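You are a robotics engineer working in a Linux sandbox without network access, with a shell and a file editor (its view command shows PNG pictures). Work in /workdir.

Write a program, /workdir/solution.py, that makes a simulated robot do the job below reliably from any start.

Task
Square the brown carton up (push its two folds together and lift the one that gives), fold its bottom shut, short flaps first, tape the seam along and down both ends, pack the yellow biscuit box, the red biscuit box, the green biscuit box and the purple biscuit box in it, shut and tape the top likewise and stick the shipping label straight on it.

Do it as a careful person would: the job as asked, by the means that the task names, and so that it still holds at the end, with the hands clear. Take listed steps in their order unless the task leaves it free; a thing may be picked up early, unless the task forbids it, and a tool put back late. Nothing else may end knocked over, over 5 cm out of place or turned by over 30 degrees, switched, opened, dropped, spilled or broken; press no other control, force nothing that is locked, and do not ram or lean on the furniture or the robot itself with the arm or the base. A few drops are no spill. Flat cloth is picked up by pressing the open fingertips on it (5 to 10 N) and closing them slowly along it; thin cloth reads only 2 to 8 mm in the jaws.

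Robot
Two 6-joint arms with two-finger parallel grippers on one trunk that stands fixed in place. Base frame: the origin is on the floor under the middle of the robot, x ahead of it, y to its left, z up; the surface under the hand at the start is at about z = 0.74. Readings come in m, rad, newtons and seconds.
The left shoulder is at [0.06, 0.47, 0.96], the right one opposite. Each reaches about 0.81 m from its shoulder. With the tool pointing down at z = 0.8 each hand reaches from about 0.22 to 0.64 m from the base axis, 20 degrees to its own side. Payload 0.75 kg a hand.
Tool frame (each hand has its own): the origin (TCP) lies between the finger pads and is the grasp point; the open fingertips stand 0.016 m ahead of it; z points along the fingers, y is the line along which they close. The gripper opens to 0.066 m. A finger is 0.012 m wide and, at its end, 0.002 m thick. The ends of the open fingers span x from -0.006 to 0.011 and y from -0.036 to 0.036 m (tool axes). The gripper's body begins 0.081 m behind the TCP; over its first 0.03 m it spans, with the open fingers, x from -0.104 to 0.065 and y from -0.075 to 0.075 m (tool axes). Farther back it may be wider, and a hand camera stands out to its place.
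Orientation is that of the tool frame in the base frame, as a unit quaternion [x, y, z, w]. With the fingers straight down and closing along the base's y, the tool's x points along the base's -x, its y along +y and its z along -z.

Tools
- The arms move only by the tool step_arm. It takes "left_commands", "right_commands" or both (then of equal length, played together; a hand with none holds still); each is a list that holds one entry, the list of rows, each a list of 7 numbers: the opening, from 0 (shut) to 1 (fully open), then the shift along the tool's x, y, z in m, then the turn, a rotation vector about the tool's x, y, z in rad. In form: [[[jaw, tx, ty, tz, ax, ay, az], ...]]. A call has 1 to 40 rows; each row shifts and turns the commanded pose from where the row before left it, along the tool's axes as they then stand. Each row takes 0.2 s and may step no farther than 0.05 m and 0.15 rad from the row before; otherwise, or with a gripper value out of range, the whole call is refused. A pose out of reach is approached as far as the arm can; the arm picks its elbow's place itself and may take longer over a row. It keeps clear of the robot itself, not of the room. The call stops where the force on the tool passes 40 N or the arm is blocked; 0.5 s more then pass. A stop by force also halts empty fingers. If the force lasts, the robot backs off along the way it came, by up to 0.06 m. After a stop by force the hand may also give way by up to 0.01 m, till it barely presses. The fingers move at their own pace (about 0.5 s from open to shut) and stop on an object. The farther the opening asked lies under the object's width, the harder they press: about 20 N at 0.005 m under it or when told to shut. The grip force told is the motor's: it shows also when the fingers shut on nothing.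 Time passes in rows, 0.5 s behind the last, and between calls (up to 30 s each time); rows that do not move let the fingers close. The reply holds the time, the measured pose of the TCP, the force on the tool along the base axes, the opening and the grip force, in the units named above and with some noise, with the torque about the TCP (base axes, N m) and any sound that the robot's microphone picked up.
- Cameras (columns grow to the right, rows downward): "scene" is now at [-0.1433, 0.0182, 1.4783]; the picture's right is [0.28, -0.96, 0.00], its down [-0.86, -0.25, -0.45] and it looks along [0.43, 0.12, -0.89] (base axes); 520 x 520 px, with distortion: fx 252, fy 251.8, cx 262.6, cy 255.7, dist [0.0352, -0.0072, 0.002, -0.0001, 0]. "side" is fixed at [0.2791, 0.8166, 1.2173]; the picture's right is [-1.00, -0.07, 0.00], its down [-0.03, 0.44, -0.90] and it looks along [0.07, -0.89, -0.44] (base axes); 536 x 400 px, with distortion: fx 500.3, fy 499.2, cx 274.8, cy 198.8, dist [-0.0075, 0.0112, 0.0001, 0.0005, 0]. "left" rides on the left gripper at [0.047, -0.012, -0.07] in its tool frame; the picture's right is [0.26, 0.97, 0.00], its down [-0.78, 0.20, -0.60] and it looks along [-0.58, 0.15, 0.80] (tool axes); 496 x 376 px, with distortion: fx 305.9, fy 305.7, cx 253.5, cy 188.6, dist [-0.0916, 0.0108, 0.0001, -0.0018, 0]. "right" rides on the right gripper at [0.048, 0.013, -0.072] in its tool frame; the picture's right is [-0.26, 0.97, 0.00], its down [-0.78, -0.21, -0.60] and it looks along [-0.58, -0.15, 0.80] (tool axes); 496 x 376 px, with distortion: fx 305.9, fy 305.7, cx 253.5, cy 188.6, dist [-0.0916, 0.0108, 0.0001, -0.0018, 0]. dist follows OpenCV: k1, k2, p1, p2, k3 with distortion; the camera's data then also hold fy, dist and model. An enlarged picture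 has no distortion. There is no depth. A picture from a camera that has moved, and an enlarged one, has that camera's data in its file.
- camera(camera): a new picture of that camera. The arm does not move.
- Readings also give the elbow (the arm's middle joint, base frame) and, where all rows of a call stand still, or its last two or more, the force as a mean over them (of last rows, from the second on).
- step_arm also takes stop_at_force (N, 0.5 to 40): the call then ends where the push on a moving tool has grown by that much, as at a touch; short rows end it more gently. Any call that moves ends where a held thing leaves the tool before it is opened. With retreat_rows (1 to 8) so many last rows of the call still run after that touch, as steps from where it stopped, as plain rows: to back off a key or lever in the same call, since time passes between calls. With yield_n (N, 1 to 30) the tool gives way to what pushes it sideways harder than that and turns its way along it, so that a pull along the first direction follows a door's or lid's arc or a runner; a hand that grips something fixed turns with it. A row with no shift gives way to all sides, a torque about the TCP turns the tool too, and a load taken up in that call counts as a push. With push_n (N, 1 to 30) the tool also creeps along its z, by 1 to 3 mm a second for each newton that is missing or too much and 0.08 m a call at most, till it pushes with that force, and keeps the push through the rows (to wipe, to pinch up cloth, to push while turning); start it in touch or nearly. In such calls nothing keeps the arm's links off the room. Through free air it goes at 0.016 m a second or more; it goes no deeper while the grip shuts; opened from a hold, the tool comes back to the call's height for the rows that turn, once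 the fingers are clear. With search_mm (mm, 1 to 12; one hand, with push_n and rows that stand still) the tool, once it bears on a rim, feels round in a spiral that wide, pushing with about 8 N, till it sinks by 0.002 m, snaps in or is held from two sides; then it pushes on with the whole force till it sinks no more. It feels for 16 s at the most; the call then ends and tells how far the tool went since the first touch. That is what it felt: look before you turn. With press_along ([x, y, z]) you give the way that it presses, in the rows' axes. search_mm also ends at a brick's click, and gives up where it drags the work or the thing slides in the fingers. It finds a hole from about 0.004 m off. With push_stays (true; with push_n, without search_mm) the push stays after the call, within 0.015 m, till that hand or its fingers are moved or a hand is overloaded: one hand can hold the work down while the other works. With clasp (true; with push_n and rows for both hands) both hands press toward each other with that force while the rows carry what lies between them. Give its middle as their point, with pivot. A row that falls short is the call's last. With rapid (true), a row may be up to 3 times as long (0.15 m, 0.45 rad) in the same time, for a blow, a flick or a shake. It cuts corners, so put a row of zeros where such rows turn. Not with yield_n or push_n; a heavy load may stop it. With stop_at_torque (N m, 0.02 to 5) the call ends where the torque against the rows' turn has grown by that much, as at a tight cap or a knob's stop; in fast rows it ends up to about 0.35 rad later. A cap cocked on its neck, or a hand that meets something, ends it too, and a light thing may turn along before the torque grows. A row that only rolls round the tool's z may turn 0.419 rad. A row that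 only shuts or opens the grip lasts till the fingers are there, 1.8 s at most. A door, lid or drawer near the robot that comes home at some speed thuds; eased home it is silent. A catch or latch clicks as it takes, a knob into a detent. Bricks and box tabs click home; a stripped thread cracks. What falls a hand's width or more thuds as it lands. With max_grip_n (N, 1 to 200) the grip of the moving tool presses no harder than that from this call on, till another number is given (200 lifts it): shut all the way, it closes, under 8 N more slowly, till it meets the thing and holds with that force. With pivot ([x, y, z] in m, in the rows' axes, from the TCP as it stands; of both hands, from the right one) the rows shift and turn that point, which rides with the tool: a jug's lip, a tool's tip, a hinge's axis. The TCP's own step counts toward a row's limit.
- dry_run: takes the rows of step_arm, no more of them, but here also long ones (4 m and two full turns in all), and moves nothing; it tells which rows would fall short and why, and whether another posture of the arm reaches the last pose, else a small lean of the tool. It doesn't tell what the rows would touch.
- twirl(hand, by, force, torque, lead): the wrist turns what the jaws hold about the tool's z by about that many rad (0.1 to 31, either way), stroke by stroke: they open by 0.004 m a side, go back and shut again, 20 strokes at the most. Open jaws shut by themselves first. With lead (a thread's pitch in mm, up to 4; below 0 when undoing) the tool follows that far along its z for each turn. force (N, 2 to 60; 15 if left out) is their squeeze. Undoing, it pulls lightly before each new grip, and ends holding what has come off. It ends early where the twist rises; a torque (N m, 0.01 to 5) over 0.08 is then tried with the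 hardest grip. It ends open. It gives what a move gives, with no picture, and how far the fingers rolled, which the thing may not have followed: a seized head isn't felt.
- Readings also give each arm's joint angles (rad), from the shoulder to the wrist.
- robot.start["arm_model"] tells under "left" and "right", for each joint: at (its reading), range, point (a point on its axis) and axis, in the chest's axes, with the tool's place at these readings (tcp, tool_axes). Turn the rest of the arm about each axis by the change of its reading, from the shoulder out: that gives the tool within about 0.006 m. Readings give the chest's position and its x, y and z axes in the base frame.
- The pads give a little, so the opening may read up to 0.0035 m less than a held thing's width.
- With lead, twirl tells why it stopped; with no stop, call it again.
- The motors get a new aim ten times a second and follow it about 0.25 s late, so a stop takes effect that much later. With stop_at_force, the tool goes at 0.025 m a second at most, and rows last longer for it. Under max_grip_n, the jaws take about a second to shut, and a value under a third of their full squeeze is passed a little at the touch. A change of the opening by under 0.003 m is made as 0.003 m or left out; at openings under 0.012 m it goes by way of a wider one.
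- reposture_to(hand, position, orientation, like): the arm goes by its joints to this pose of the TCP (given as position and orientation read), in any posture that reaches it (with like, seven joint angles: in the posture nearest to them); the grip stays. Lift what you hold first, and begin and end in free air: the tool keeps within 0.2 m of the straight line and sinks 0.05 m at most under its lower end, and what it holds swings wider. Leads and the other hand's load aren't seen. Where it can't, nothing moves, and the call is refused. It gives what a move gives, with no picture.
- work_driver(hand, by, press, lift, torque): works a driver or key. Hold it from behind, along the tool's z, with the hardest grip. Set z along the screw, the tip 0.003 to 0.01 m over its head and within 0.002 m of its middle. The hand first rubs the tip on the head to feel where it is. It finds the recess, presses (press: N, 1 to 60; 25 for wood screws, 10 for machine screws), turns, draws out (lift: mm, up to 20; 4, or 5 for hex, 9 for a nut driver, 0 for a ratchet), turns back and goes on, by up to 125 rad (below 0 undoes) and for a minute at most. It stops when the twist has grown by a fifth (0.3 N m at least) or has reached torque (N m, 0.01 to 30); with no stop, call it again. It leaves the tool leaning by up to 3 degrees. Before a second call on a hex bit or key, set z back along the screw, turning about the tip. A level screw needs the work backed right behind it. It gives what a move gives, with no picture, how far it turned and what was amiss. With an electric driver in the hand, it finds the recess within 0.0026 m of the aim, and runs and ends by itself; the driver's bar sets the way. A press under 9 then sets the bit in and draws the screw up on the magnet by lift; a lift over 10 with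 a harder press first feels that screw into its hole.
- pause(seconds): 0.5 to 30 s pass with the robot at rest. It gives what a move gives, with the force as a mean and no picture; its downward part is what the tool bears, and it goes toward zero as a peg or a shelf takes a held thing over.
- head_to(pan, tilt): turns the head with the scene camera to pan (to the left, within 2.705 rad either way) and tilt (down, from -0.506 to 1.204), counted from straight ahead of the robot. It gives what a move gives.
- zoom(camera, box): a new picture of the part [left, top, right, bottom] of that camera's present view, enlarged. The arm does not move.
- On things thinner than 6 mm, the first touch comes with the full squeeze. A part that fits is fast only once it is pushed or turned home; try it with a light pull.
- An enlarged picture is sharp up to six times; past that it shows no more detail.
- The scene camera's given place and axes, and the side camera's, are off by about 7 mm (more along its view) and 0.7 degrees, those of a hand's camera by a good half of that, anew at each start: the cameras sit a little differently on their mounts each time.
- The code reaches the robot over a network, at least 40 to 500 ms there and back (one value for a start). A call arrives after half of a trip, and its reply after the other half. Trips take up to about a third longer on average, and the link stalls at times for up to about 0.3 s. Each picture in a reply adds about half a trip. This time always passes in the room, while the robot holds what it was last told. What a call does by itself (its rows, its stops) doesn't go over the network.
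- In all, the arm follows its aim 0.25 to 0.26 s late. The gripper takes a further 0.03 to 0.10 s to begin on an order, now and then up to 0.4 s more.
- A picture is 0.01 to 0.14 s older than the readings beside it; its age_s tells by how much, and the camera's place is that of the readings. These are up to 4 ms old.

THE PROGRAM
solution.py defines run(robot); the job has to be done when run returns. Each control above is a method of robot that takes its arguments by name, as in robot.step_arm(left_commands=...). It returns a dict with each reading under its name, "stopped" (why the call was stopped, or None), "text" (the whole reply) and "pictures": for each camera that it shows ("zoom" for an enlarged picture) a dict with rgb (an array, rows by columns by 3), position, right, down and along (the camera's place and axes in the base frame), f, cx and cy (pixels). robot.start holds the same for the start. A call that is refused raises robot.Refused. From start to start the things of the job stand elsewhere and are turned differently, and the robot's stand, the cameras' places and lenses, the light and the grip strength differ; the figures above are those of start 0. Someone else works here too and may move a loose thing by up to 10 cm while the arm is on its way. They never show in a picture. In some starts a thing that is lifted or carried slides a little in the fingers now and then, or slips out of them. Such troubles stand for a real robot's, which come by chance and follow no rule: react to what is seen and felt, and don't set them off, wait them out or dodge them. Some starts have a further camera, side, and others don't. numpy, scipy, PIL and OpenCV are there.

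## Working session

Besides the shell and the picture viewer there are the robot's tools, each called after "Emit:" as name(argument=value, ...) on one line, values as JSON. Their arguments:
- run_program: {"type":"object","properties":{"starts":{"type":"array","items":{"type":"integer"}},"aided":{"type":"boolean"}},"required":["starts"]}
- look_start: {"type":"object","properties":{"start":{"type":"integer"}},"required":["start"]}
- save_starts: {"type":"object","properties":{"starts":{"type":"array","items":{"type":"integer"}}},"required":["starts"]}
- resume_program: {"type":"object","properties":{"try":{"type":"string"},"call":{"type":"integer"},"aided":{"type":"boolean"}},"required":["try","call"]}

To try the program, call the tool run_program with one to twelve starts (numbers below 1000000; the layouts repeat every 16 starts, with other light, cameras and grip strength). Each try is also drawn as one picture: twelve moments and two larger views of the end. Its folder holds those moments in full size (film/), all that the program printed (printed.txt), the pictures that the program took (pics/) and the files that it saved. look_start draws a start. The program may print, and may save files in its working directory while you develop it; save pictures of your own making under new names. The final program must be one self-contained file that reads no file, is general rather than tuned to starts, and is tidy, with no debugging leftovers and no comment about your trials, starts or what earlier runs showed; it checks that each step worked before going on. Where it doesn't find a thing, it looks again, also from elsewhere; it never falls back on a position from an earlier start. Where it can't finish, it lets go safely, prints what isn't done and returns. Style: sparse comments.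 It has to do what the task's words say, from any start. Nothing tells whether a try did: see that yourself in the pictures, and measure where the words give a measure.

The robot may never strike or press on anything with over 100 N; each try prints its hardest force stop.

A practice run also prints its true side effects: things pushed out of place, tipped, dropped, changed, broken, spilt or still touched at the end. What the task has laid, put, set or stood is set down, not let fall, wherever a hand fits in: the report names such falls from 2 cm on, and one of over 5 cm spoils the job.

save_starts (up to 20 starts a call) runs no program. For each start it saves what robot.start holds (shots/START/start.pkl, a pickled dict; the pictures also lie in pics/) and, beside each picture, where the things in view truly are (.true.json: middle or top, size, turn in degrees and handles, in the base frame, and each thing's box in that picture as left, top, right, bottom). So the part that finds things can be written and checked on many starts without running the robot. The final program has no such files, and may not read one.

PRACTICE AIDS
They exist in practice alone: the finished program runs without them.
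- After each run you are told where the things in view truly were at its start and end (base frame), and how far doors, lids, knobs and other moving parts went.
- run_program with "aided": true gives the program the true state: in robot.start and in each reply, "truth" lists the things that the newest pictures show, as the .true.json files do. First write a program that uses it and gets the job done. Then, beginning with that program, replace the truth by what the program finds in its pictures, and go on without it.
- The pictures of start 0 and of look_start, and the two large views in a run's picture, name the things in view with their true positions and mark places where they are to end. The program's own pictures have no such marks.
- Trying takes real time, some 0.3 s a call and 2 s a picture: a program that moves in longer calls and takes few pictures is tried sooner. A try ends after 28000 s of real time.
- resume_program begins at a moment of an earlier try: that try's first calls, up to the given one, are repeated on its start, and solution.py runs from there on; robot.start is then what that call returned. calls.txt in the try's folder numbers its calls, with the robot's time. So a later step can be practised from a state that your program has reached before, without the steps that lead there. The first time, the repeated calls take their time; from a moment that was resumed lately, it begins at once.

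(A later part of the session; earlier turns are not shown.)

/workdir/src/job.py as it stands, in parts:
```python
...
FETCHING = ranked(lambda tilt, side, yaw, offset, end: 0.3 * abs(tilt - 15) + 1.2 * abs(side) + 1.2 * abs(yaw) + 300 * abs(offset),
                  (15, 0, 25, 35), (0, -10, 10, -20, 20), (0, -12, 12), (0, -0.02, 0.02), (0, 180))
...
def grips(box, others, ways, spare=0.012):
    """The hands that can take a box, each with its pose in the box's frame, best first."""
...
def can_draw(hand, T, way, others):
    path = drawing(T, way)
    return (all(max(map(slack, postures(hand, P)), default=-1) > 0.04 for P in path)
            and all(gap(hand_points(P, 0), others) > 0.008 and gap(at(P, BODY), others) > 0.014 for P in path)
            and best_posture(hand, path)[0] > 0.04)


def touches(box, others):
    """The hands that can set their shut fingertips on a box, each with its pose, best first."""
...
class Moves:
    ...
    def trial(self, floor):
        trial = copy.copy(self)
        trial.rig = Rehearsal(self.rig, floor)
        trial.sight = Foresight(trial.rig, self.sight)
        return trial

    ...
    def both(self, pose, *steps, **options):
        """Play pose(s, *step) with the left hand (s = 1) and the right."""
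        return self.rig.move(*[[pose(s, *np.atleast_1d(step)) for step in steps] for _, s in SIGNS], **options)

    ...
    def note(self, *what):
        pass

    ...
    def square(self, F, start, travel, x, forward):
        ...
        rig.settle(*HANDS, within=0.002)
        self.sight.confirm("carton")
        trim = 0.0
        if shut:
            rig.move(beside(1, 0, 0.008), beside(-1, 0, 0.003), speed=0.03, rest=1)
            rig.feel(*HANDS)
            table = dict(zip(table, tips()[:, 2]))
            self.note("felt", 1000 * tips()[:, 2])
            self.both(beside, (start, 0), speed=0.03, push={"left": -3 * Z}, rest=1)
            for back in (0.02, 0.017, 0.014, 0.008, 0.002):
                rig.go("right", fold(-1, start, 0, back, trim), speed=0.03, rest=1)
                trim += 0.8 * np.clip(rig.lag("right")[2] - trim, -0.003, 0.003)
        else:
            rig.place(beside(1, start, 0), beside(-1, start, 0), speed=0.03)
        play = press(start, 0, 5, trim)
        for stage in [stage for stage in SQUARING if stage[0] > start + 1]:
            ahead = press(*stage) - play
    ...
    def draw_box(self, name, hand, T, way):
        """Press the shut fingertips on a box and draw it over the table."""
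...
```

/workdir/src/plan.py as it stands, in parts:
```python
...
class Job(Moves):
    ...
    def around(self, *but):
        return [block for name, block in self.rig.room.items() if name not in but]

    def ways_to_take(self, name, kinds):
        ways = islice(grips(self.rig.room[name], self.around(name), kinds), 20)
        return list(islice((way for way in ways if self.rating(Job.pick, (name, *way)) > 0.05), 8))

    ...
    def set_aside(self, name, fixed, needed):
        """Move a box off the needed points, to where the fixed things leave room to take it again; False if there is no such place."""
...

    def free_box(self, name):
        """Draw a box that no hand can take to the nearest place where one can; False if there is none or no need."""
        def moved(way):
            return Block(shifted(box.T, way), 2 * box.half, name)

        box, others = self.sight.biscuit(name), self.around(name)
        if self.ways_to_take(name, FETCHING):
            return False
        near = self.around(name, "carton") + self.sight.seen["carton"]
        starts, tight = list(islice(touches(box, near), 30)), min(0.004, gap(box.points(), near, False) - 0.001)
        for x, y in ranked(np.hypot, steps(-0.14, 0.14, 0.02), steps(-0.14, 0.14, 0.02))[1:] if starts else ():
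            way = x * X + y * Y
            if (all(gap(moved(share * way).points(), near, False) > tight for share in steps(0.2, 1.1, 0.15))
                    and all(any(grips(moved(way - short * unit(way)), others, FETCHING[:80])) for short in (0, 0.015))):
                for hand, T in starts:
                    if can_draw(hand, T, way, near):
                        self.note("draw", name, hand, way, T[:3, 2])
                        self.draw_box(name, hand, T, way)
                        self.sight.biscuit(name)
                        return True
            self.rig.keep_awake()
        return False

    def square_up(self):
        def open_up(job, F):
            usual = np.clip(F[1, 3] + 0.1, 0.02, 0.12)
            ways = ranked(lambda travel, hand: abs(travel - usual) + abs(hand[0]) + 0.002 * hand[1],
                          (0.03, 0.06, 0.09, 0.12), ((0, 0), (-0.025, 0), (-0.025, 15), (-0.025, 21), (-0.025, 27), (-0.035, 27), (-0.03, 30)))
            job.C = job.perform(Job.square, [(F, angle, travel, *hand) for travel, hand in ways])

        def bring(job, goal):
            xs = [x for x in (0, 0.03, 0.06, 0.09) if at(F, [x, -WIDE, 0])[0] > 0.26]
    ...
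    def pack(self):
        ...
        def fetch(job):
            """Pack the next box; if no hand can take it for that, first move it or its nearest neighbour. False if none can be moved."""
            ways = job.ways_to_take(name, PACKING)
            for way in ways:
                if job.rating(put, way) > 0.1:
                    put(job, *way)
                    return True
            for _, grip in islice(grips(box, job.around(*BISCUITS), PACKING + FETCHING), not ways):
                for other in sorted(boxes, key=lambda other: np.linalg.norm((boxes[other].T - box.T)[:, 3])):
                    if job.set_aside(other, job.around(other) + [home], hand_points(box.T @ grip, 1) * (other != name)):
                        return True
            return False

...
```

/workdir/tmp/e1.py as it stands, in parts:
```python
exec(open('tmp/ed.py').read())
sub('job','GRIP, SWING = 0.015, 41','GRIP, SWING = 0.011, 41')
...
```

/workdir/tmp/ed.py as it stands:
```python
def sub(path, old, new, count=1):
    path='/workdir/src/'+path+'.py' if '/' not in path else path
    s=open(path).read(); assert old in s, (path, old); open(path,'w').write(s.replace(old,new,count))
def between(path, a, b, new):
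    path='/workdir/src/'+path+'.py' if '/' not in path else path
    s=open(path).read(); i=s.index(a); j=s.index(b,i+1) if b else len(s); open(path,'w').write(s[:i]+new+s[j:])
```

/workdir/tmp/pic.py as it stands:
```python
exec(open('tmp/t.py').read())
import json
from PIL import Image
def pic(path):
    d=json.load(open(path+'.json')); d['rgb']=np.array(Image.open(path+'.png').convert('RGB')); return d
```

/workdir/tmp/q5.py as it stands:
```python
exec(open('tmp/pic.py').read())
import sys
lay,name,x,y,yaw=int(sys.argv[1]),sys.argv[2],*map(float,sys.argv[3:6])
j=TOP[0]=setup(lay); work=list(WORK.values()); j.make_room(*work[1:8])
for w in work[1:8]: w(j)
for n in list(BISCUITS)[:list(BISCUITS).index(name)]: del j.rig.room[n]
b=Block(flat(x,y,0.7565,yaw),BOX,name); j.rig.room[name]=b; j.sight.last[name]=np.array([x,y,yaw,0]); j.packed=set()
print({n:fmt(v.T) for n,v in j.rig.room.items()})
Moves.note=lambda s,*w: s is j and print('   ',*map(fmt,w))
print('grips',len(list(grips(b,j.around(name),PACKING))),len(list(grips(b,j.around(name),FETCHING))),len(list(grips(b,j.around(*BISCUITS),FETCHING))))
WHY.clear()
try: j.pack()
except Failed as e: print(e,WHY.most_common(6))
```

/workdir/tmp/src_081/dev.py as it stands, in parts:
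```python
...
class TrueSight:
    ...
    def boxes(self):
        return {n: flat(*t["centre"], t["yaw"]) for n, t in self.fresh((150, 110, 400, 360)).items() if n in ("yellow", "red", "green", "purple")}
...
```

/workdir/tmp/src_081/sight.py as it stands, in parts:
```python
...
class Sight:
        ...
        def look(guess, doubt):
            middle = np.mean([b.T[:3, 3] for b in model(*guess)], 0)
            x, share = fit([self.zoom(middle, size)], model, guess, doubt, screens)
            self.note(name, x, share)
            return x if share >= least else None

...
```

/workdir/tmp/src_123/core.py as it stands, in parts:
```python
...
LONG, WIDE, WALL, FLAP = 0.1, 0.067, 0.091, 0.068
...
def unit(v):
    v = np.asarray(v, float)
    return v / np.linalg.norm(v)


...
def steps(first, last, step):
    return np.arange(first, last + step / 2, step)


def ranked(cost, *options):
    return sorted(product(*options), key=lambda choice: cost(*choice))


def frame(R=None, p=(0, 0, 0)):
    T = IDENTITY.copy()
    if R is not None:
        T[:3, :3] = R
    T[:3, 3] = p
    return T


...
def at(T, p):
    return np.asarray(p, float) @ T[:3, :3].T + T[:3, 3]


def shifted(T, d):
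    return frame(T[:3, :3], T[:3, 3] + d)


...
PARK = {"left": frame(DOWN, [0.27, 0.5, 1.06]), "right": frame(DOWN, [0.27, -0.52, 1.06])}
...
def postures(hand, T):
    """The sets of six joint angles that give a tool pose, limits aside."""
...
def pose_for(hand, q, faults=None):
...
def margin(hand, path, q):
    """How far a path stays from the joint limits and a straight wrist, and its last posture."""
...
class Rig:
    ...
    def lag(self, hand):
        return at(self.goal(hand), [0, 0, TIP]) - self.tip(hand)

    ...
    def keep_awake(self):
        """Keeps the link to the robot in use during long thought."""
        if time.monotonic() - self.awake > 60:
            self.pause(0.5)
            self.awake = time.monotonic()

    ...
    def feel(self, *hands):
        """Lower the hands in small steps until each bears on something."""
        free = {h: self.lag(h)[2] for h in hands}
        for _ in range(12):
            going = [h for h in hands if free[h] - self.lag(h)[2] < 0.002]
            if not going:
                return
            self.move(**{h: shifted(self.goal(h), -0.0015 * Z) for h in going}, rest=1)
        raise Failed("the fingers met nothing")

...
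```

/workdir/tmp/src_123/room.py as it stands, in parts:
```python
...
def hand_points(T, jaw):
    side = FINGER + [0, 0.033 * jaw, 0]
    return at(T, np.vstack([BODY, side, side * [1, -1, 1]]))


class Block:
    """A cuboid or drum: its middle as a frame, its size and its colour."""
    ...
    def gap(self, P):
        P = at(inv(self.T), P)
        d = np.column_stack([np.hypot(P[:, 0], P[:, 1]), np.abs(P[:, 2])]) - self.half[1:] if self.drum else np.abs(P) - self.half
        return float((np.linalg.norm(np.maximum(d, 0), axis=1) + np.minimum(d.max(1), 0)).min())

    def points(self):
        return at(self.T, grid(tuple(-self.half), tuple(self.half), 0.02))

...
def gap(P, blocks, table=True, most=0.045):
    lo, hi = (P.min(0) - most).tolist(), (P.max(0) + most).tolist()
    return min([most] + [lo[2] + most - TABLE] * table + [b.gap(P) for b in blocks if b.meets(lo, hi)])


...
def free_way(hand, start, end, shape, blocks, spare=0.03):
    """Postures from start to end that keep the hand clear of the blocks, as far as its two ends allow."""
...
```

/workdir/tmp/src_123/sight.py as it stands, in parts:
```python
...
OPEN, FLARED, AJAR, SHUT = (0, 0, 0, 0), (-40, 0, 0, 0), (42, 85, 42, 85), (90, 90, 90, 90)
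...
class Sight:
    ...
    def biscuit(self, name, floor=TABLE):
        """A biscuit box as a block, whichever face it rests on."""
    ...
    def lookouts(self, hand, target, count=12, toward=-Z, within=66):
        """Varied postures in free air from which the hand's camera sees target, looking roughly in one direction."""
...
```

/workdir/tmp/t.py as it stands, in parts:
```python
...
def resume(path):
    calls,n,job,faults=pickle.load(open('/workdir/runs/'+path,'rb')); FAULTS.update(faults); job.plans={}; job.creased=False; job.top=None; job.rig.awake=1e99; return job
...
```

```bash
cd /workdir && python3 - <<'E'
exec(open('tmp/ed.py').read())
between('plan','    def free_box(','    def square_up(','''    def free_box(self, name):
        """Draw a box that no hand can take toward the nearest place where one can; False if there is none or no need."""
        def moved(way):
            return Block(shifted(box.T, way), 2 * box.half, name)

        def helps(way):
            self.rig.keep_awake()
            return (all(gap(moved(share * way).points(), near, False) > tight for share in steps(0.2, 1.1, 0.15))
                    and all(any(grips(moved(way - short * unit(way)), others, FETCHING[:80])) for short in (0, 0.015)))

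        box, others = self.sight.biscuit(name), self.around(name)
        if self.ways_to_take(name, FETCHING):
            return False
        near = self.around(name, "carton") + self.sight.seen["carton"]
        starts, tight = list(islice(touches(box, near), 30)), min(0.004, gap(box.points(), near, False) - 0.001)
        ways = [x * X + y * Y for x, y in ranked(np.hypot, steps(-0.14, 0.14, 0.02), steps(-0.14, 0.14, 0.02))[1:] if starts]
        for share, way, (hand, T) in product((1, 0.6, 0.3), islice(filter(helps, ways), 8), starts):
            if can_draw(hand, T, share * way, near):
                self.note("draw", name, hand, share * way, T[:3, 2])
                self.draw_box(name, hand, T, share * way)
                self.sight.biscuit(name)
                return True
        return False

''')
sub('plan','''                for other in sorted(boxes, key=lambda other: np.linalg.norm((boxes[other].T - box.T)[:, 3])):
                    if job.set_aside(other, job.around(other) + [home], hand_points(box.T @ grip, 1) * (other != name)):
                        return True
''','''                needed = hand_points(box.T @ grip, 1)
                for other in [other for other in boxes if other == name or boxes[other].gap(needed) < 0.015]:
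                    if job.set_aside(other, job.around(other) + [home], needed * (other != name)):
                        return True
''')
sub('plan','first move it or its nearest neighbour. False if none can be moved.','first move it or a neighbour. False if none can be moved.')
E
for a in "8 yellow 0.406 0.148 -4" "7 yellow 0.442 0.010 23" "4 yellow 0.423 0.056 111" "9 red 0.646 0.072 95"; do python3 tmp/q5.py $a | grep -v "put_in\|gripped\|down\|deck\|drawn" | cut -c1-200 | head -9; done
```

```text
grips 0 2 2
    draw yellow left [0.   0.02 0.  ] [ 0.25  -0.233 -0.94 ]
    draw yellow left [-0.02  0.    0.  ] [ 0.105 -0.092 -0.99 ]
    packing yellow left [ 0.19 -0.1  -0.98]
    packing red left [ 0.3   0.05 -0.95]
    packing green right [-0.31  0.   -0.95]
    packing purple right [ 0.31  0.   -0.95]
    top box (0.000 0.000 0) 0.025
grips 0 0 0
    rated rehearse -0.60 None
the hands have no room for it [('-:yellowboxisout', 20), ('slide:L/tallthings', 2)]
grips 0 0 0
    draw yellow left [ 0.024 -0.012  0.   ] [-0.217 -0.264 -0.94 ]
    aside yellow right (0.460 -0.010 -60)
    packing yellow right [-0.42  0.   -0.91]
    aside red right (0.560 -0.050 0)
    packing red right [ 0.31  0.13 -0.94]
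    packing green right [-0.31  0.   -0.95]
    packing purple right [ 0.31  0.   -0.95]
    top box (0.000 0.000 0) 0.025
grips 0 0 0
    draw red left [-0.06 -0.04 -0.  ] [ 0.566 -0.403 -0.719]
    aside red left (0.560 0.050 0)
    packing red left [ 0.31 -0.13 -0.94]
    packing green right [ 0.31  0.   -0.95]
    packing purple right [ 0.31  0.   -0.95]
    top box (0.000 0.000 0) 0.025
```

```bash
cd /workdir && ./B 'watch=True, cp="127_start73/cp8.pkl", stop=9'
```

```text
(no output)
```

Emit:
resume_program(try="127_start73", call=429, aided=true)

```text
start 73: the program ran to its end; ended at 1066 s after 150 calls; force stops 0; side effects: none; picture: runs/128_start73/film.png
truly, at the start (base frame, m): brown carton middle [0.333, -0.03, 0.742], turned -92.0 degrees; yellow biscuit box middle [0.448, 0.117, 0.756], turned -18.0 degrees; brown carton inside top [0.294, -0.028, 0.811], turned -92.0 degrees; red biscuit box middle [0.585, 0.002, 0.756], turned 97.0 degrees; green biscuit box middle [0.578, -0.109, 0.756], turned 19.0 degrees; purple biscuit box middle [0.591, -0.203, 0.756], turned -3.0 degrees; shipping label middle [0.541, 0.221, 0.815], turned -87.0 degrees; brown carton left wall middle [0.334, 0.003, 0.748], turned to 2.0 degrees (shut 90.0, open 0.0); brown carton left bottom flap middle [0.258, 0.006, 0.748], turned to 0.0 degrees (shut 90.0, open 0.0); brown carton left top flap middle [0.411, 0.0, 0.748], turned to 0.0 degrees (shut 90.0, open 0.0); chocolate tart middle [0.333, 0.337, 0.759], turned -90.0 degrees; brown carton front bottom flap middle [0.253, -0.027, 0.742], turned to 0.0 degrees (shut 90.0, open 0.0); cashew cookie middle [0.391, 0.337, 0.759], turned 4.0 degrees; brown carton front top flap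 middle [0.413, -0.033, 0.742], turned to 0.0 degrees (shut 90.0, open 0.0); cashew cookie middle [0.449, 0.337, 0.759], turned 51.0 degrees; label feeder middle [0.579, 0.223, 0.777], turned -87.0 degrees
truly, at the end (base frame, m): brown carton middle [0.349, -0.022, 0.787], turned -91.0 degrees; yellow biscuit box middle [0.303, 0.051, 0.764], turned 179.0 degrees; brown carton inside top [0.28, -0.021, 0.748], turned -91.0 degrees; red biscuit box middle [0.303, -0.015, 0.76], turned 180.0 degrees; green biscuit box middle [0.294, -0.087, 0.764], turned -4.0 degrees; purple biscuit box middle [0.298, -0.021, 0.793], turned -1.0 degrees; shipping label middle [0.541, 0.221, 0.815], turned -87.0 degrees; cashew cookie middle [0.333, 0.453, 0.759], turned -90.0 degrees; black thumb nut middle [0.3, 0.563, 0.749], turned -90.0 degrees; tiffin handle middle [0.37, 0.595, 0.769], turned -90.0 degrees; baked pineapple tart middle [0.333, 0.395, 0.759], turned 4.0 degrees; baked pineapple tart middle [0.391, 0.453, 0.759], turned 51.0 degrees; chocolate tart middle [0.391, 0.395, 0.759], turned -43.0 degrees; chocolate tart middle [0.333, 0.337, 0.759], turned -90.0 degrees; chocolate tart middle [0.449, 0.453, 0.759], turned 4.0 degrees; cashew cookie middle [0.391, 0.337, 0.759], turned 4.0 degrees
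truly, parts that move: brown carton left wall turns from 90 (shut) to 0 (open) degrees: 2 at the start, 2 to 135 on the way, 88.5 at the end; brown carton left bottom flap turns from 90 (shut) to 0 (open) degrees: 0 at the start, 0 to 142.7 on the way, 89.8 at the end; brown carton left top flap turns from 90 (shut) to 0 (open) degrees: 0 at the start, -0.6 to 1 on the way, -0.6 at the end; brown carton front bottom flap turns from 90 (shut) to 0 (open) degrees: 0 at the start, 0 to 90.4 on the way, 90.2 at the end; brown carton front top flap turns from 90 (shut) to 0 (open) degrees: 0 at the start, -74.1 to 1.2 on the way, -39.9 at the end; brown carton back bottom flap turns from 90 (shut) to 0 (open) degrees: 0 at the start, 0 to 90.4 on the way, 90 at the end; brown carton back wall turns from 90 (shut) to 0 (open) degrees: 178 at the start, 45 to 178 on the way, 91.5 at the end; brown carton right bottom flap turns from 90 (shut) to 0 (open) degrees: -0 at the start, -0 to 141.4 on the way, 89.8 at the end
While packing the boxes: the red box has been moved.
```

```bash
cd /workdir && ./B 'watch=True, cp="127_start81/cp8.pkl", stop=9'
```

```text
(no output)
```

Emit:
resume_program(try="127_start81", call=483, aided=true)

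```text
start 81: the program ran to its end; ended at 1230 s after 188 calls; force stops 0; side effects: none; picture: runs/129_start81/film.png
truly, at the start (base frame, m): brown carton middle [0.295, -0.024, 0.742], turned -98.0 degrees; yellow biscuit box middle [0.493, 0.064, 0.756], turned -78.0 degrees; brown carton inside top [0.256, -0.019, 0.811], turned -98.0 degrees; red biscuit box middle [0.543, -0.03, 0.756], turned 8.0 degrees; green biscuit box middle [0.464, -0.177, 0.756], turned -4.0 degrees; purple biscuit box middle [0.567, -0.171, 0.756], turned 99.0 degrees; shipping label middle [0.4, 0.187, 0.815], turned -91.0 degrees; red tape gun middle [0.401, -0.329, 0.769], turned -2.0 degrees; brown carton right top flap middle [0.348, -0.2, 0.744], turned to -0.0 degrees (shut 90.0, open 0.0); brown carton back top flap middle [0.357, -0.169, 0.75], turned to 0.0 degrees (shut 90.0, open 0.0); brown carton right wall middle [0.273, -0.19, 0.744], turned to 2.0 degrees (shut 90.0, open 0.0); brown carton back wall middle [0.277, -0.158, 0.75], turned to 178.0 degrees (shut 90.0, open 0.0); brown carton right bottom flap middle [0.198, -0.18, 0.744], turned to -0.0 degrees (shut 90.0, open 0.0); brown carton back bottom flap middle [0.198, -0.147, 0.75], turned to 0.0 degrees (shut 90.0, open 0.0); brown carton front top flap middle [0.375, -0.035, 0.742], turned to 0.0 degrees (shut 90.0, open 0.0); brown carton left bottom flap middle [0.224, 0.018, 0.748], turned to 0.0 degrees (shut 90.0, open 0.0)
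truly, at the end (base frame, m): brown carton middle [0.354, -0.005, 0.787], turned -88.0 degrees; yellow biscuit box middle [0.299, 0.059, 0.764], turned 0.0 degrees; brown carton inside top [0.285, -0.008, 0.748], turned -88.0 degrees; red biscuit box middle [0.307, -0.002, 0.76], turned 1.0 degrees; green biscuit box middle [0.3, -0.068, 0.764], turned 175.0 degrees; purple biscuit box middle [0.298, -0.008, 0.793], turned 3.0 degrees; shipping label middle [0.4, 0.187, 0.815], turned -91.0 degrees; cashew cookie middle [0.283, 0.453, 0.759], turned -90.0 degrees; tiffin handle middle [0.32, 0.595, 0.769], turned -90.0 degrees; baked pineapple tart middle [0.341, 0.453, 0.759], turned 51.0 degrees; black thumb nut middle [0.25, 0.563, 0.749], turned -90.0 degrees; baked pineapple tart middle [0.283, 0.395, 0.759], turned 4.0 degrees; chocolate tart middle [0.341, 0.395, 0.759], turned -43.0 degrees; chocolate tart middle [0.399, 0.453, 0.759], turned 4.0 degrees; chocolate tart middle [0.283, 0.337, 0.759], turned -90.0 degrees; chocolate tart middle [0.399, 0.395, 0.759], turned 51.0 degrees
truly, parts that move: brown carton right top flap turns from 90 (shut) to 0 (open) degrees: -0 at the start, -0.4 to 0.6 on the way, 0 at the end; brown carton back top flap turns from 90 (shut) to 0 (open) degrees: 0 at the start, -0.4 to 1.8 on the way, 1.3 at the end; brown carton right wall turns from 90 (shut) to 0 (open) degrees: 2 at the start, 2 to 135 on the way, 90.2 at the end; brown carton back wall turns from 90 (shut) to 0 (open) degrees: 178 at the start, 45 to 178 on the way, 89.8 at the end; brown carton right bottom flap turns from 90 (shut) to 0 (open) degrees: -0 at the start, -1.5 to 141.7 on the way, 89.8 at the end; brown carton back bottom flap turns from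 90 (shut) to 0 (open) degrees: 0 at the start, -0.5 to 90.5 on the way, 90 at the end; brown carton front top flap turns from 90 (shut) to 0 (open) degrees: 0 at the start, -74 to 1.2 on the way, -39.3 at the end; brown carton left bottom flap turns from 90 (shut) to 0 (open) degrees: 0 at the start, -0.6 to 141.9 on the way, 89.8 at the end
While packing the boxes: the yellow box has been moved.
```

```bash
cd /workdir && for r in 128_start73 129_start81; do echo == $r; grep -v "see carton\|contents\|gripped\| down" runs/$r/log.txt | cut -c1-170 | head -40; done
```

```text
== 128_start73
## step 8 packing the boxes try 0 call 429 t=832 real=368
  packing yellow left [0.31 0 -0.95]
  443 see near yellow [-0.00117 0.000728 0.0258] 0.75 
?? 448 ["left hand out of reach, approached as far as the arm can: row 25 (row 25: the arm can't take that pose from this posture; short by 0.017 m and 0.087 rad)"]
?? 449 ["left hand out of reach, approached as far as the arm can: row 9 (row 9: the arm can't take that pose from this posture; short by 0.021 m and 0.105 rad)"]
  aside red left (0.550 0.030 0)
  471 see near red [0 0 0] 0.00 
!! TROUBLE 471 the red box has been moved ['pack', 'fetch', 'set_aside', 'carry', 'pick', 'between_fingers']
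## step 8 packing the boxes try 1 call 481 t=920 real=418
  484 see red [0.591 0.00603 95.5 0] 0.03 err [-55 -66] 1
  486 see red [0.65 0.0719 95.5 0] 0.95 err [4 -0] 0
  489 see red [0.65 0.0719 95.5 0] 0.95 err [4 -0] 0
  draw red left [-0.08 -0.02 -0] [0.567 -0.401 -0.719]
  498 drawn: lag [-5 -5 -1] [3 1 -6] o 0.0 41.5 0.279 -0.027 -1 th88 ft-40
  packing red left [-0.31 -0.13 -0.94]
  517 see near red [-0.00145 0.00104 0.0433] 0.83 
  packing green right [0.31 0 -0.95]
  542 see near green [-0.00177 -0.000308 0.279] 0.88 
  packing purple right [-0.31 0 -0.95]
  561 see near purple [-0.00248 0.000258 -0.251] 0.83 
  top box (0.015 0.002 -0) 0.027
## step 9 folding the top try 0 call 579 t=1065 real=501
!! CRASH SystemError('stop') [('carry_out', 2473), ('job_note', 2591)]
== 129_start81
## step 8 packing the boxes try 0 call 483 t=922 real=382
  packing yellow left [-0.17 0 -0.98]
  497 see near yellow [-0.0113 -0.00418 -1.88] 0.08 
!! TROUBLE 497 the yellow box has been moved ['pack', 'fetch', 'put', 'pick', 'between_fingers']
## step 8 packing the boxes try 1 call 507 t=952 real=399
  510 see yellow [0.494 0.0643 102 0] 0.00 err [45 45] 3
  512 see yellow [0.284 -0.352 0 0] 0.00 err [-165 -371] 81
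  512 see yellow [0.284 -0.352 0 0] 0.00 err [-165 -371] 81
  521 see yellow [0.449 0.0186 98.7 0] 0.00 err [0 -0] -0
  523 see yellow [0.284 -0.352 0 0] 0.00 err [-165 -371] 81
  523 see yellow [0.284 -0.352 0 0] 0.00 err [-165 -371] 81
  draw yellow left [0.024 0.024 0] [-0.335 -0.411 -0.848]
  540 drawn: lag [6 8 1] [2 -6 -8] o 0.0 41.5 0.284 -0.012 2 th90  ft-39
  545 see yellow [0.472 0.0383 98.2 0] 0.46 err [0 0] -1
  547 see yellow [0.284 -0.352 0 0] 0.00 err [-188 -390] 81
  547 see yellow [0.284 -0.352 0 0] 0.00 err [-188 -390] 81
  555 see yellow [0.472 0.0382 98.3 0] 0.46 err [0 0] -1
  557 see yellow [0.284 -0.352 0 0] 0.00 err [-188 -390] 81
  557 see yellow [0.284 -0.352 0 0] 0.00 err [-188 -390] 81
  packing yellow left [-0.31 0.25 -0.92]
  574 see near yellow [-0.00042 -0.000728 -0.0666] 0.97 
  packing red right [0.42 0 -0.91]
  598 see near red [0.000768 -0.000955 -0.0034] 0.90 
  packing green right [-0.31 0 -0.95]
  623 see near green [-0.0002 -7.23e-05 0.338] 0.83 
?? 628 ["right hand out of reach, approached as far as the arm can: row 17 (row 17: the arm can't take that pose from this posture; short by 0.019 m and 0.105 rad)"]
  packing purple right [0.31 -0.13 -0.94]
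  650 see near purple [-0.000342 -0.000715 0.305] 0.86 
?? 655 ["right hand out of reach, approached as far as the arm can: row 14 (row 14: the arm can't take that pose from this posture; short by 0.019 m and 0.105 rad)"]
?? 667 ["right hand out of reach, approached as far as the arm can: row 19 (row 19: the arm can't take that pose from this posture; short by 0.022 m and 0.105 rad)"]
  top box (0.009 -0.001 1) 0.0268
## step 9 folding the top try 0 call 671 t=1229 real=583
!! CRASH SystemError('stop') [('carry_out', 2473), ('job_note', 2591)]
```

```bash
cd /workdir; for d in runs/127_start*; do echo -n "${d#*start}:$(grep -c '^??' $d/log.txt) "; done; echo; echo == 83; awk '/## step 10/{p=1} p' runs/127_start83/log.txt | grep -v "see carton" | cut -c1-190 | head -32; echo == 94;  awk '/## step 1 /{p=1} /## step 2 /{p=0} p' runs/127_start94/log.txt | grep -v "^  [0-9]* L " | cut -c1-170 | head -50
```

```text
27:0 70:1 73:1 80:3 81:4 83:4 84:3 86:0 94:4 95:1 
== 83
## step 10 taping the top try 0 call 594 t=1188 real=1039
  596 see gun [0.415 -0.316 -0.532] 0.68 
  620 held 0.54 err [1 4 -2] psi 30
  622 held 0.56 err [1 1 -3] psi 41
  624 held 0.62 err [2 0 -2] psi 41
   629 heard: rip
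   630 heard: rip
   632 heard: snap
  644 held 0.64 err [-2 -2 -1] psi 41
  646 held 0.70 err [0 0 -3] psi 41
  651 held 0.58 err [3 1 -5] psi 42
   654 heard: rip
  655 held 0.51 err [10 4 -7] psi 39
   656 heard: rip
  658 held 0.66 err [1 1 -4] psi 39
   662 heard: rip
   663 heard: rip, rip, rip, rip
  666 held 0.55 err [0 1 2] psi 40
  671 held 0.54 err [-0 1 -1] psi 40
   674 heard: rip
  677 held 0.57 err [-3 -0 1] psi 37
   680 heard: snap
  692 see gun [0.417 -0.316 -1.08] 0.68 
  694 tape ok 0.56
?? 699 ["left hand out of reach, approached as far as the arm can: row 10 (row 10: the arm can't take that pose from this posture; short by 0.012 m and 0.052 rad)"]
?? 700 ["left hand out of reach, approached as far as the arm can: row 9 (row 9: the arm can't take that pose from this posture; short by 0.012 m and 0.052 rad)"]
?? 701 ["left hand out of reach, approached as far as the arm can: row 8 (row 8: the arm can't take that pose from this posture; short by 0.015 m and 0.07 rad)"]
!! TROUBLE 701 the left arm did not get to [0.27 0.5  1.06] ['tape', 'tape_here', 'untaped', 'glance', 'park', 'enter', 'travel']
## step 10 taping the top try 1 call 711 t=1383 real=1179
  714 see gun [0.417 -0.316 -1.05] 0.69 
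  741 held 0.54 err [1 3 -3] psi 30
  743 held 0.57 err [3 -1 -3] psi 41
== 94
## step 1 squaring the carton try 0 call 112 t=143 real=312
  120 see carton [0.352 0.12 5.35 2.53] 0.84 ?
  rated rehearse 0.92 [(0.352 0.120 5)]
square [(0.352 0.120 5) 2 0.12 0 0] cp 120
  felt [2.96 -0.52]
  ahead 6 -0.306
  ahead 7.5 -0.0553
  ahead 13 -1.42
  ahead 20 -3.88
  ahead 30 12.8
  ahead 45 4.81
  ahead 60 -13.4
  ahead 75 -36.5
  ahead 90 -20.5
  ahead 105 17.1
  ahead 120 14.1
  ahead 137 13.6
  163 see carton [0.372 0.021 5.3 88.4] 0.12 ?
  165 see carton [0.356 0.162 4.63 2.52] 0.83 ?
!! TROUBLE 165 the carton did not stay open ['square_up']
## step 1 squaring the carton try 1 call 175 t=278 real=444
  183 see carton [0.356 0.162 4.6 2.71] 0.83 ?
  rated rehearse 0.92 [(0.356 0.162 5)]
square [(0.356 0.162 5) 2 0.12 0 0] cp 183
  felt [0.404 -0.621]
  ahead 6 -0.43
  ahead 7.5 0.204
  ahead 13 -0.134
  ahead 20 -0.679
  ahead 30 -0.313
  ahead 45 2.02
  ahead 60 3.64
  ahead 75 5.37
  ahead 90 8.65
  ahead 105 11.8
  ahead 120 9.19
  ahead 137 -5.35
  226 see carton [0.369 0.0291 4.1 83.9] 0.82 ?
```

```bash
cd /workdir && awk '/## step 1 /{p=1} /## step 2 /{p=0} p' runs/127_start94/log.txt | grep  "^  [0-9]* L " | cut -c1-120 | awk 'NR>=4 && NR<=26'; echo; for d in runs/127_start*; do echo "${d#*start}: $(grep -h '  felt\|  ahead' $d/log.txt | head -13 | awk '/felt/{printf "%s %s |", $2,$3} /ahead/{printf " %.0f", $3}')"; done; grep -n "out of reach" runs/127_start*/log.txt | cut -c6-130 | sed 's/out of reach, approached as far as the arm can//; s/log.txt//' | cut -c1-100 | head -24
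```

```text
  131 L 12.1 z4.9 [-1 -0 -1] [-3  1  5] R -9.3 z2.5 [-0 -3 -1] [ 0 -1  4]
  132 L 12.2 z2.6 [-1 -0 -1] [-4  1  4] R -9.0 z1.6 [-0 -3 -1] [-1  1  3]
  133 L 11.9 z3.0 [-2 -0 -2] [-4  1  4] R -9.2 z0.8 [0 -3 -2] [0 0 4]
  134 L 11.9 z3.0 [-2 -0 -2] [-4  2  5] R -9.2 z-0.5 [-0 -3 -2] [ 0 -1  6]
  135 L 11.8 z3.0 [-2 0 -2] [-3  3  4] R -9.2 z-0.5 [-0 -3 -4] [-1 -2  9]
  136 L 12.5 z5.4 [-2 -1 -2] [ 4 -1 -4] R -10.1 z8.5 [0 -2 -1] [ 2  2 -5]
  137 L 12.5 z5.4 [-2 -1 -2] [ 4 -2 -5] R -7.8 z7.4 [1 -0 0] [-6 -6  2]
  138 L 12.6 z5.5 [-2 -1 -3] [ 4 -2 -4] R -5.0 z6.8 [-0 0 1] [-7 -8  3]
  139 L 12.7 z5.5 [-2 -1 -3] [ 4 -2 -4] R -2.0 z7.7 [-1 -0 1] [-6 -8  3]
  140 L 12.7 z5.5 [-2 -1 -3] [ 3 -2 -4] R 3.5 z7.2 [-0 1 1] [-7 -9  3]
  141 L 12.7 z5.6 [-2 -1 -3] [ 4 -1 -4] R 10.1 z7.9 [-0 -0 1] [-6 -7  3]
  142 L 13.2 z5.8 [-1 -1 -3] [-2  4  1] R 13.8 z8.4 [1 -2 0] [ -6 -12   2]
  143 L 13.9 z4.9 [-1 -2 -2] [-1  9 -2] R 14.9 z18.6 [1 -2 -2] [ 5 -2 -5]
  144 L 13.6 z5.3 [-1 -2 -2] [-3 20  1] R 15.3 z23.2 [1 -2 -3] [  5 -16  -3]
  190 L 11.2 z9.1 [-1 1 -1] [-4  1  4] R -11.8 z6.6 [-1 -0 -0] [1 2 4]
  191 L 11.3 z7.8 [-1 1 -1] [-4  0  4] R -11.9 z4.7 [-1 -0 0] [1 1 4]
  192 L 11.5 z6.1 [-2 0 -1] [-4  2  4] R -13.1 z2.0 [-0 1 2] [-3 -2  3]
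  193 L 11.2 z4.5 [-2 1 -1] [-3  2  4] R -13.6 z0.5 [0 2 2] [-1 -2  3]
  194 L 11.1 z4.3 [-2 1 -2] [-3  1  4] R -13.0 z-0.5 [0 1 1] [ 0 -1  4]
  195 L 10.6 z2.4 [-3 1 -2] [-1  0  4] R -13.0 z-0.5 [0 1 -0] [-1  0  6]
  196 L 10.7 z0.5 [-3 1 -1] [-4  2  6] R -13.0 z-0.6 [-0 1 -2] [-1 -1  8]
  197 L 10.6 z0.4 [-3 1 -3] [-4  3 11] R -13.0 z-0.6 [-0 1 -3] [-2 -2  9]
  198 L 10.7 z0.4 [-3 1 -4] [-5  5 14] R -13.0 z-0.6 [-0 1 -3] [-2 -2 10]

27: [3.55 1.97] | -0 2 2 2 3 8 12 11 12 9 6 -7
70: [6.82 1.66] | -0 0 0 -0 2 6 9 10 7 6 2 -22
73: [5.66 1.62] | -0 1 0 -1 0 -1 1 6 11 13 11 -8
80: [6.27 1.06] | 0 1 2 2 11 12 12 12 10 9 5 -21
81: [4.8 2.43] | -0 1 0 0 0 1 3 6 8 12 10 -9
83: [2.91 -0.103] | -0 1 1 0 2 3 6 6 6 0 1 -8
84: [3.01 1.34] | -0 1 1 1 1 2 4 3 5 8 7 -8
86: [7.42 1.46] | 0 1 2 -0 5 8 10 6 4 7 4 -21
94: [2.96 -0.52] | -0 -0 -1 -4 13 5 -13 -36 -20 17 14 14
95: [2.46 1.48] | 0 1 1 1 2 4 6 7 8 8 6 -6
127_start70/:101:?? 426 ["right hand : row 20 (row 20: the arm can't tak
127_start73/:87:?? 370 ["right hand : row 15 (row 15: the arm can't take
127_start80/:75:?? 361 ["left hand : row 9 (row 9: the arm can't take th
127_start80/:126:?? 583 ["left hand : row 20 (row 20: the arm can't take
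127_start80/:131:?? 609 ["left hand : row 15 (row 15: the arm can't take
127_start81/:91:?? 432 ["right hand : row 18 (row 18: the arm can't take
127_start81/:123:?? 566 ["left hand : row 14 (row 14: the arm can't take
127_start81/:124:?? 568 ["right hand : row 15 (row 15: the arm can't tak
127_start81/:132:?? 597 ["right hand : row 18 (row 18: the arm can't tak
127_start83/:133:?? 591 ["left hand : row 10 (row 10: the arm can't take
127_start83/:163:?? 699 ["left hand : row 10 (row 10: the arm can't take
127_start83/:164:?? 700 ["left hand : row 9 (row 9: the arm can't take t
127_start83/:165:?? 701 ["left hand : row 8 (row 8: the arm can't take t
127_start84/:88:?? 380 ["left hand : row 12 (row 12: the arm can't take 
127_start84/:102:?? 477 ["left hand : row 10 (row 10: the arm can't take
127_start84/:157:?? 716 ["left hand : row 22 (row 22: the arm can't take
127_start94/:94:?? 304 ["left hand : row 14 (row 14: the arm can't take 
127_start94/:138:?? 516 ['left hand : row 2 (row 2: the arm is stretched
127_start94/:164:?? 643 ["left hand : row 17 (row 17: the arm can't take
127_start94/:165:?? 661 ["left hand : row 10 (row 10: the arm can't take
127_start95/:137:?? 649 ["left hand : row 17 (row 17: the arm can't take
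```

```bash
cd /workdir && for d in runs/127_start*; do echo "${d#*start}: $(awk '/  felt/{printf " felt %s %s:", $2,$3; f=1} /ahead 13/{f=0; printf " |"} f&&/^  [0-9]+ L /{l=$4; for(i=5;i<=NF;i++) if($i=="R") r=$(i+2); n++; if(n==1||n>=6) printf " %s/%s", substr(l,2), substr(r,2)} /  felt/{n=0}' $d/log.txt)"; done; grep -h "out of reach" runs/127_start83/log.txt | head -1 | cut -c1-300;  grep -n "^699\|^698\|^700\|^701\| 699\b" runs/127_start83/calls.txt | cut -c1-200 | head -5; ls runs/127_start83 | grep -v jpg | tr '\n' ' '
```

```text
27:  felt [3.55 1.97]: 4.9/15.9 5.4/9.4 5.3/10.1 4.3/24.5 5.8/29.4 | |
70:  felt [6.82 1.66]: 6.8/10.6 6.8/10.0 6.5/10.4 6.8/19.2 6.7/25.0 | |
73:  felt [5.66 1.62]: 6.5/8.5 6.9/10.1 6.8/11.7 6.3/18.1 6.8/21.4 | |
80:  felt [6.27 1.06]: 8.4/11.2 8.6/9.0 8.6/10.8 8.6/21.7 9.1/26.4 | |
81:  felt [4.8 2.43]: 4.8/11.3 5.1/10.7 5.1/11.3 4.6/20.4 4.8/25.2 | |
83:  felt [2.91 -0.103]: 2.9/11.1 3.0/6.4 2.9/8.5 2.9/19.4 2.8/24.3 | |
84:  felt [3.01 1.34]: 3.3/10.3 3.0/9.4 3.1/9.6 3.0/19.0 3.0/24.9 | |
86:  felt [7.42 1.46]: 7.4/8.5 7.6/10.8 7.2/12.0 7.3/19.0 8.0/22.8 | |
94:  felt [2.96 -0.52]: 5.4/8.5 5.6/7.9 5.8/8.4 4.9/18.6 5.3/23.2 | | felt [0.404 -0.621]: 2.1/6.8 2.2/8.0 1.7/8.4 1.5/14.8 1.2/20.4 | |
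95:  felt [2.46 1.48]: 2.6/11.9 2.7/9.6 2.6/10.7 2.5/21.0 2.6/26.2 | |
?? 591 ["left hand out of reach, approached as far as the arm can: row 10 (row 10: the arm can't take that pose from this posture; short by 0.011 m and 0.052 rad)"]
372:372 699.4 s step_arm
373:373 699.5 s zoom
698:698 1360.8 s camera
699:699 1363.6 s step_arm
700:700 1366.3 s step_arm
calls.txt cp0.pkl cp1.pkl cp10.pkl cp11.pkl cp2.pkl cp3.pkl cp4.pkl cp5.pkl cp6.pkl cp7.pkl cp8.pkl cp9.pkl cps119.pkl film film.png log.txt pics printed.txt solution.py 
```

```bash
cd /workdir && cat > tmp/q7.py <<'E'
exec(open('tmp/pic.py').read())
j=resume('127_start83/cp10.pkl'); rig=j.rig; C=j.C; j.flaps=SHUT
t=j.trial(-0.6); t.look(None,SHUT)
print('parked q',rig.arms['left'].q)
P=at(C,[0,LONG+0.003,-0.03])
for q in t.sight.lookouts('left',P,1,unit(-C[:3,1]-0.6*Z),22):
    print('look',q)
    arm=rig.arms['left']; path=[PARK['left']]
    rated=sorted(((margin('left',path,p)[0],p) for p in postures('left',path[0])),key=lambda r:0.03*np.abs(r[1]-q).max()-min(r[0],0.15))
    print(rated)
    for n,w in enumerate(free_way('left',q,rated[0][1],hand_points(frame(),1),[*t.rig.room.values()])): print(n+1,w,pose_for('left',w)[:3,3])
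E
python3 tmp/q7.py; awk '/def lookouts/,/def hand_view/' src/eye.py src/sight.py | head -42
```

```text
parked q [-0.134 -0.485  2.033 -0.03   1.61  -0.159]
    def lookouts(self, hand, target, count=12, toward=-Z, within=66):
        """Varied postures in free air from which the hand's camera sees target, looking roughly in one direction."""
        rng, ray, found = np.random.default_rng(1), self.rated[hand][:3, :3] @ unit([0, -0.25, 1]), []
        for R in Rot.random(20000, rng).as_matrix():
            if R @ ray @ toward > cos(within) and (R[2, 0] < -0.5 or (count - len(found)) % 2):
                T = frame(R, target - R @ (rng.uniform(0.24, 0.36) * ray + self.rated[hand][:3, 3]))
                P = hand_points(T, 1)
                found += [q for q in postures(hand, T) if slack(q) > 0.2 and abs(q[4]) > 0.3 and abs(q[3]) < 1.9
                          and P[:, 2].min() > LABEL_TOP + 0.03
                          and gap(np.vstack([P, forearm(hand, q).points()]), self.rig.room.values()) > 0.04][:1]
                if len(found) == count:
                    break
        while found:
            yield found.pop(int(np.argmin([np.abs(q - self.rig.arms[hand].q).max() for q in found])))

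    def align_hand(self, hand, shots, things, middle):
        """Work out the arm's true geometry from its camera's pictures of its fingertips and of known things."""
        self.grey[hand] = table_grey(np.array([pic["rgb"][::4, ::4] for _, pic in shots]))
        fingers = View(dict(shots[0][1], rgb=np.median([pic["rgb"] for _, pic in shots], 0)), grey=self.grey[hand])
        tool = fingers.T @ inv(self.rated[hand])
        shift, _ = max((fit([fingers], lambda *p: carried(tool @ frame(None, p), FINGERTIPS), depth * self.rated[hand][:3, 2], [0.004] * 3)
                        for depth in (-0.016, -0.008, 0, 0.008, 0.016)), key=lambda r: r[1])
        doubt = np.r_[[0.003] * 3, [0.45] * 3, np.radians([1, 1, 1, 2, 2, 2]), [0.002] * 3, [0.3] * 3]

        def geometry(p):
            p = p * doubt
            return (motion(SHOULDER[hand], *p[:6]), p[6:12], frame(None, p[12:15])), motion(TIP * Z, *-shift, *p[15:]) @ self.rated[hand]

        def misfit(p):
            faults, mount = geometry(p)
            errors = [tool @ pose_for(hand, q, faults) @ mount @ inv(camera) for q, tool, camera in sightings]
            return np.r_[np.ravel([((at(E, middle) - middle) / 0.0012, rotvec(E[:3, :3]) / 0.005) for E in errors]), p]

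        p = np.zeros(len(doubt))
        for spread in (1.3, 0.7, 0.3):
            faults, self.mount[hand] = geometry(p)
            sightings = []
            for q, pic in shots:
                view = self.hand_view(hand, (q, pic), faults)
                T = view.T @ inv(self.mount[hand])
                screens = [DECK] + open_fingers(T)
                x, share = fit([view], lambda *m: carried(inv(motion(T[:3, 3], *m)), things),Traceback (most recent call last):
  File "/workdir/tmp/q7.py", line 6, in <module>
    for q in t.sight.lookouts('left',P,1,unit(-C[:3,1]-0.6*Z),22):
             ~~~~~~~~~~~~~~~~^^^^^^^^^^^^^^^^^^^^^^^^^^^^^^^^^^^^
  File "<string>", line 1162, in lookouts
AttributeError: 'Foresight' object has no attribute 'rated'
```

```bash
cd /workdir && sed -i "s/^P=at(C/t.sight.rated=j.sight.rated\nP=at(C/" tmp/q7.py && python3 tmp/q7.py; python3 - <<'E'
exec(open('/workdir/tmp/ed.py').read())
sub('core','if free[h] - self.lag(h)[2] < 0.002]','if free[h] - self.lag(h)[2] < 0.003]')
sub('core','for _ in range(12):\n            going','for _ in range(14):\n            going')
sub('job','self.both(beside, (start, 0), speed=0.03, push={"left": -3 * Z}, rest=1)','self.both(beside, (start, 0.004), (start, 0), speed=0.03, push={"left": -3 * Z}, rest=1)')
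E
```

```text
parked q [-0.134 -0.485  2.033 -0.03   1.61  -0.159]
look [ 0.624 -0.396  2.898 -0.627 -0.529 -1.907]
[(np.float64(0.5885791947789851), array([-0.134, -0.485,  2.033, -0.03 ,  1.61 , -0.159])), (np.float64(-0.05709388252618064), array([-0.134, -0.485,  2.033,  3.111, -1.593,  2.982]))]
1 [ 0.591 -0.4    2.861 -0.601 -0.497 -1.832] [0.28  0.261 0.94 ]
2 [ 0.559 -0.404  2.824 -0.575 -0.464 -1.758] [0.299 0.267 0.951]
3 [ 0.527 -0.408  2.787 -0.55  -0.431 -1.683] [0.316 0.274 0.961]
4 [ 0.494 -0.411  2.75  -0.524 -0.398 -1.608] [0.333 0.282 0.972]
5 [ 0.462 -0.415  2.713 -0.499 -0.366 -1.533] [0.349 0.291 0.984]
6 [ 0.429 -0.419  2.676 -0.473 -0.333 -1.458] [0.365 0.301 0.995]
7 [ 0.397 -0.423  2.638 -0.448 -0.3   -1.383] [0.379 0.311 1.007]
8 [ 0.397 -0.423  2.638 -0.448 -0.18  -1.383] [0.375 0.323 0.987]
9 [ 0.397 -0.423  2.638 -0.448 -0.06  -1.383] [0.369 0.336 0.968]
10 [ 0.397 -0.423  2.638 -0.448  0.06  -1.383] [0.361 0.35  0.95 ]
11 [ 0.397 -0.423  2.638 -0.448  0.18  -1.383] [0.351 0.364 0.934]
12 [ 0.397 -0.423  2.638 -0.448  0.3   -1.383] [0.338 0.379 0.92 ]
13 [ 0.369 -0.426  2.607 -0.426  0.369 -1.318] [0.342 0.391 0.925]
14 [ 0.341 -0.429  2.575 -0.404  0.438 -1.254] [0.345 0.402 0.931]
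15 [ 0.313 -0.433  2.543 -0.382  0.507 -1.19 ] [0.346 0.413 0.936]
16 [ 0.285 -0.436  2.511 -0.36   0.576 -1.125] [0.347 0.423 0.942]
17 [ 0.257 -0.439  2.479 -0.338  0.645 -1.061] [0.346 0.433 0.948]
18 [ 0.229 -0.443  2.447 -0.316  0.714 -0.996] [0.344 0.442 0.954]
19 [ 0.201 -0.446  2.415 -0.294  0.783 -0.932] [0.342 0.45  0.96 ]
20 [ 0.173 -0.449  2.383 -0.272  0.852 -0.868] [0.339 0.458 0.967]
21 [ 0.145 -0.452  2.351 -0.25   0.921 -0.803] [0.335 0.465 0.974]
22 [ 0.118 -0.456  2.32  -0.228  0.99  -0.739] [0.331 0.472 0.981]
23 [ 0.09  -0.459  2.288 -0.206  1.059 -0.674] [0.325 0.478 0.989]
24 [ 0.062 -0.462  2.256 -0.184  1.128 -0.61 ] [0.32  0.483 0.996]
25 [ 0.034 -0.466  2.224 -0.162  1.197 -0.546] [0.314 0.487 1.004]
26 [ 0.006 -0.469  2.192 -0.14   1.266 -0.481] [0.307 0.491 1.013]
27 [-0.022 -0.472  2.16  -0.118  1.335 -0.417] [0.3   0.494 1.022]
28 [-0.05  -0.475  2.128 -0.096  1.404 -0.352] [0.293 0.496 1.031]
29 [-0.078 -0.479  2.096 -0.074  1.472 -0.288] [0.286 0.498 1.04 ]
30 [-0.106 -0.482  2.064 -0.052  1.541 -0.224] [0.278 0.499 1.05 ]
31 [-0.134 -0.485  2.033 -0.03   1.61  -0.159] [0.27 0.5  1.06]
```

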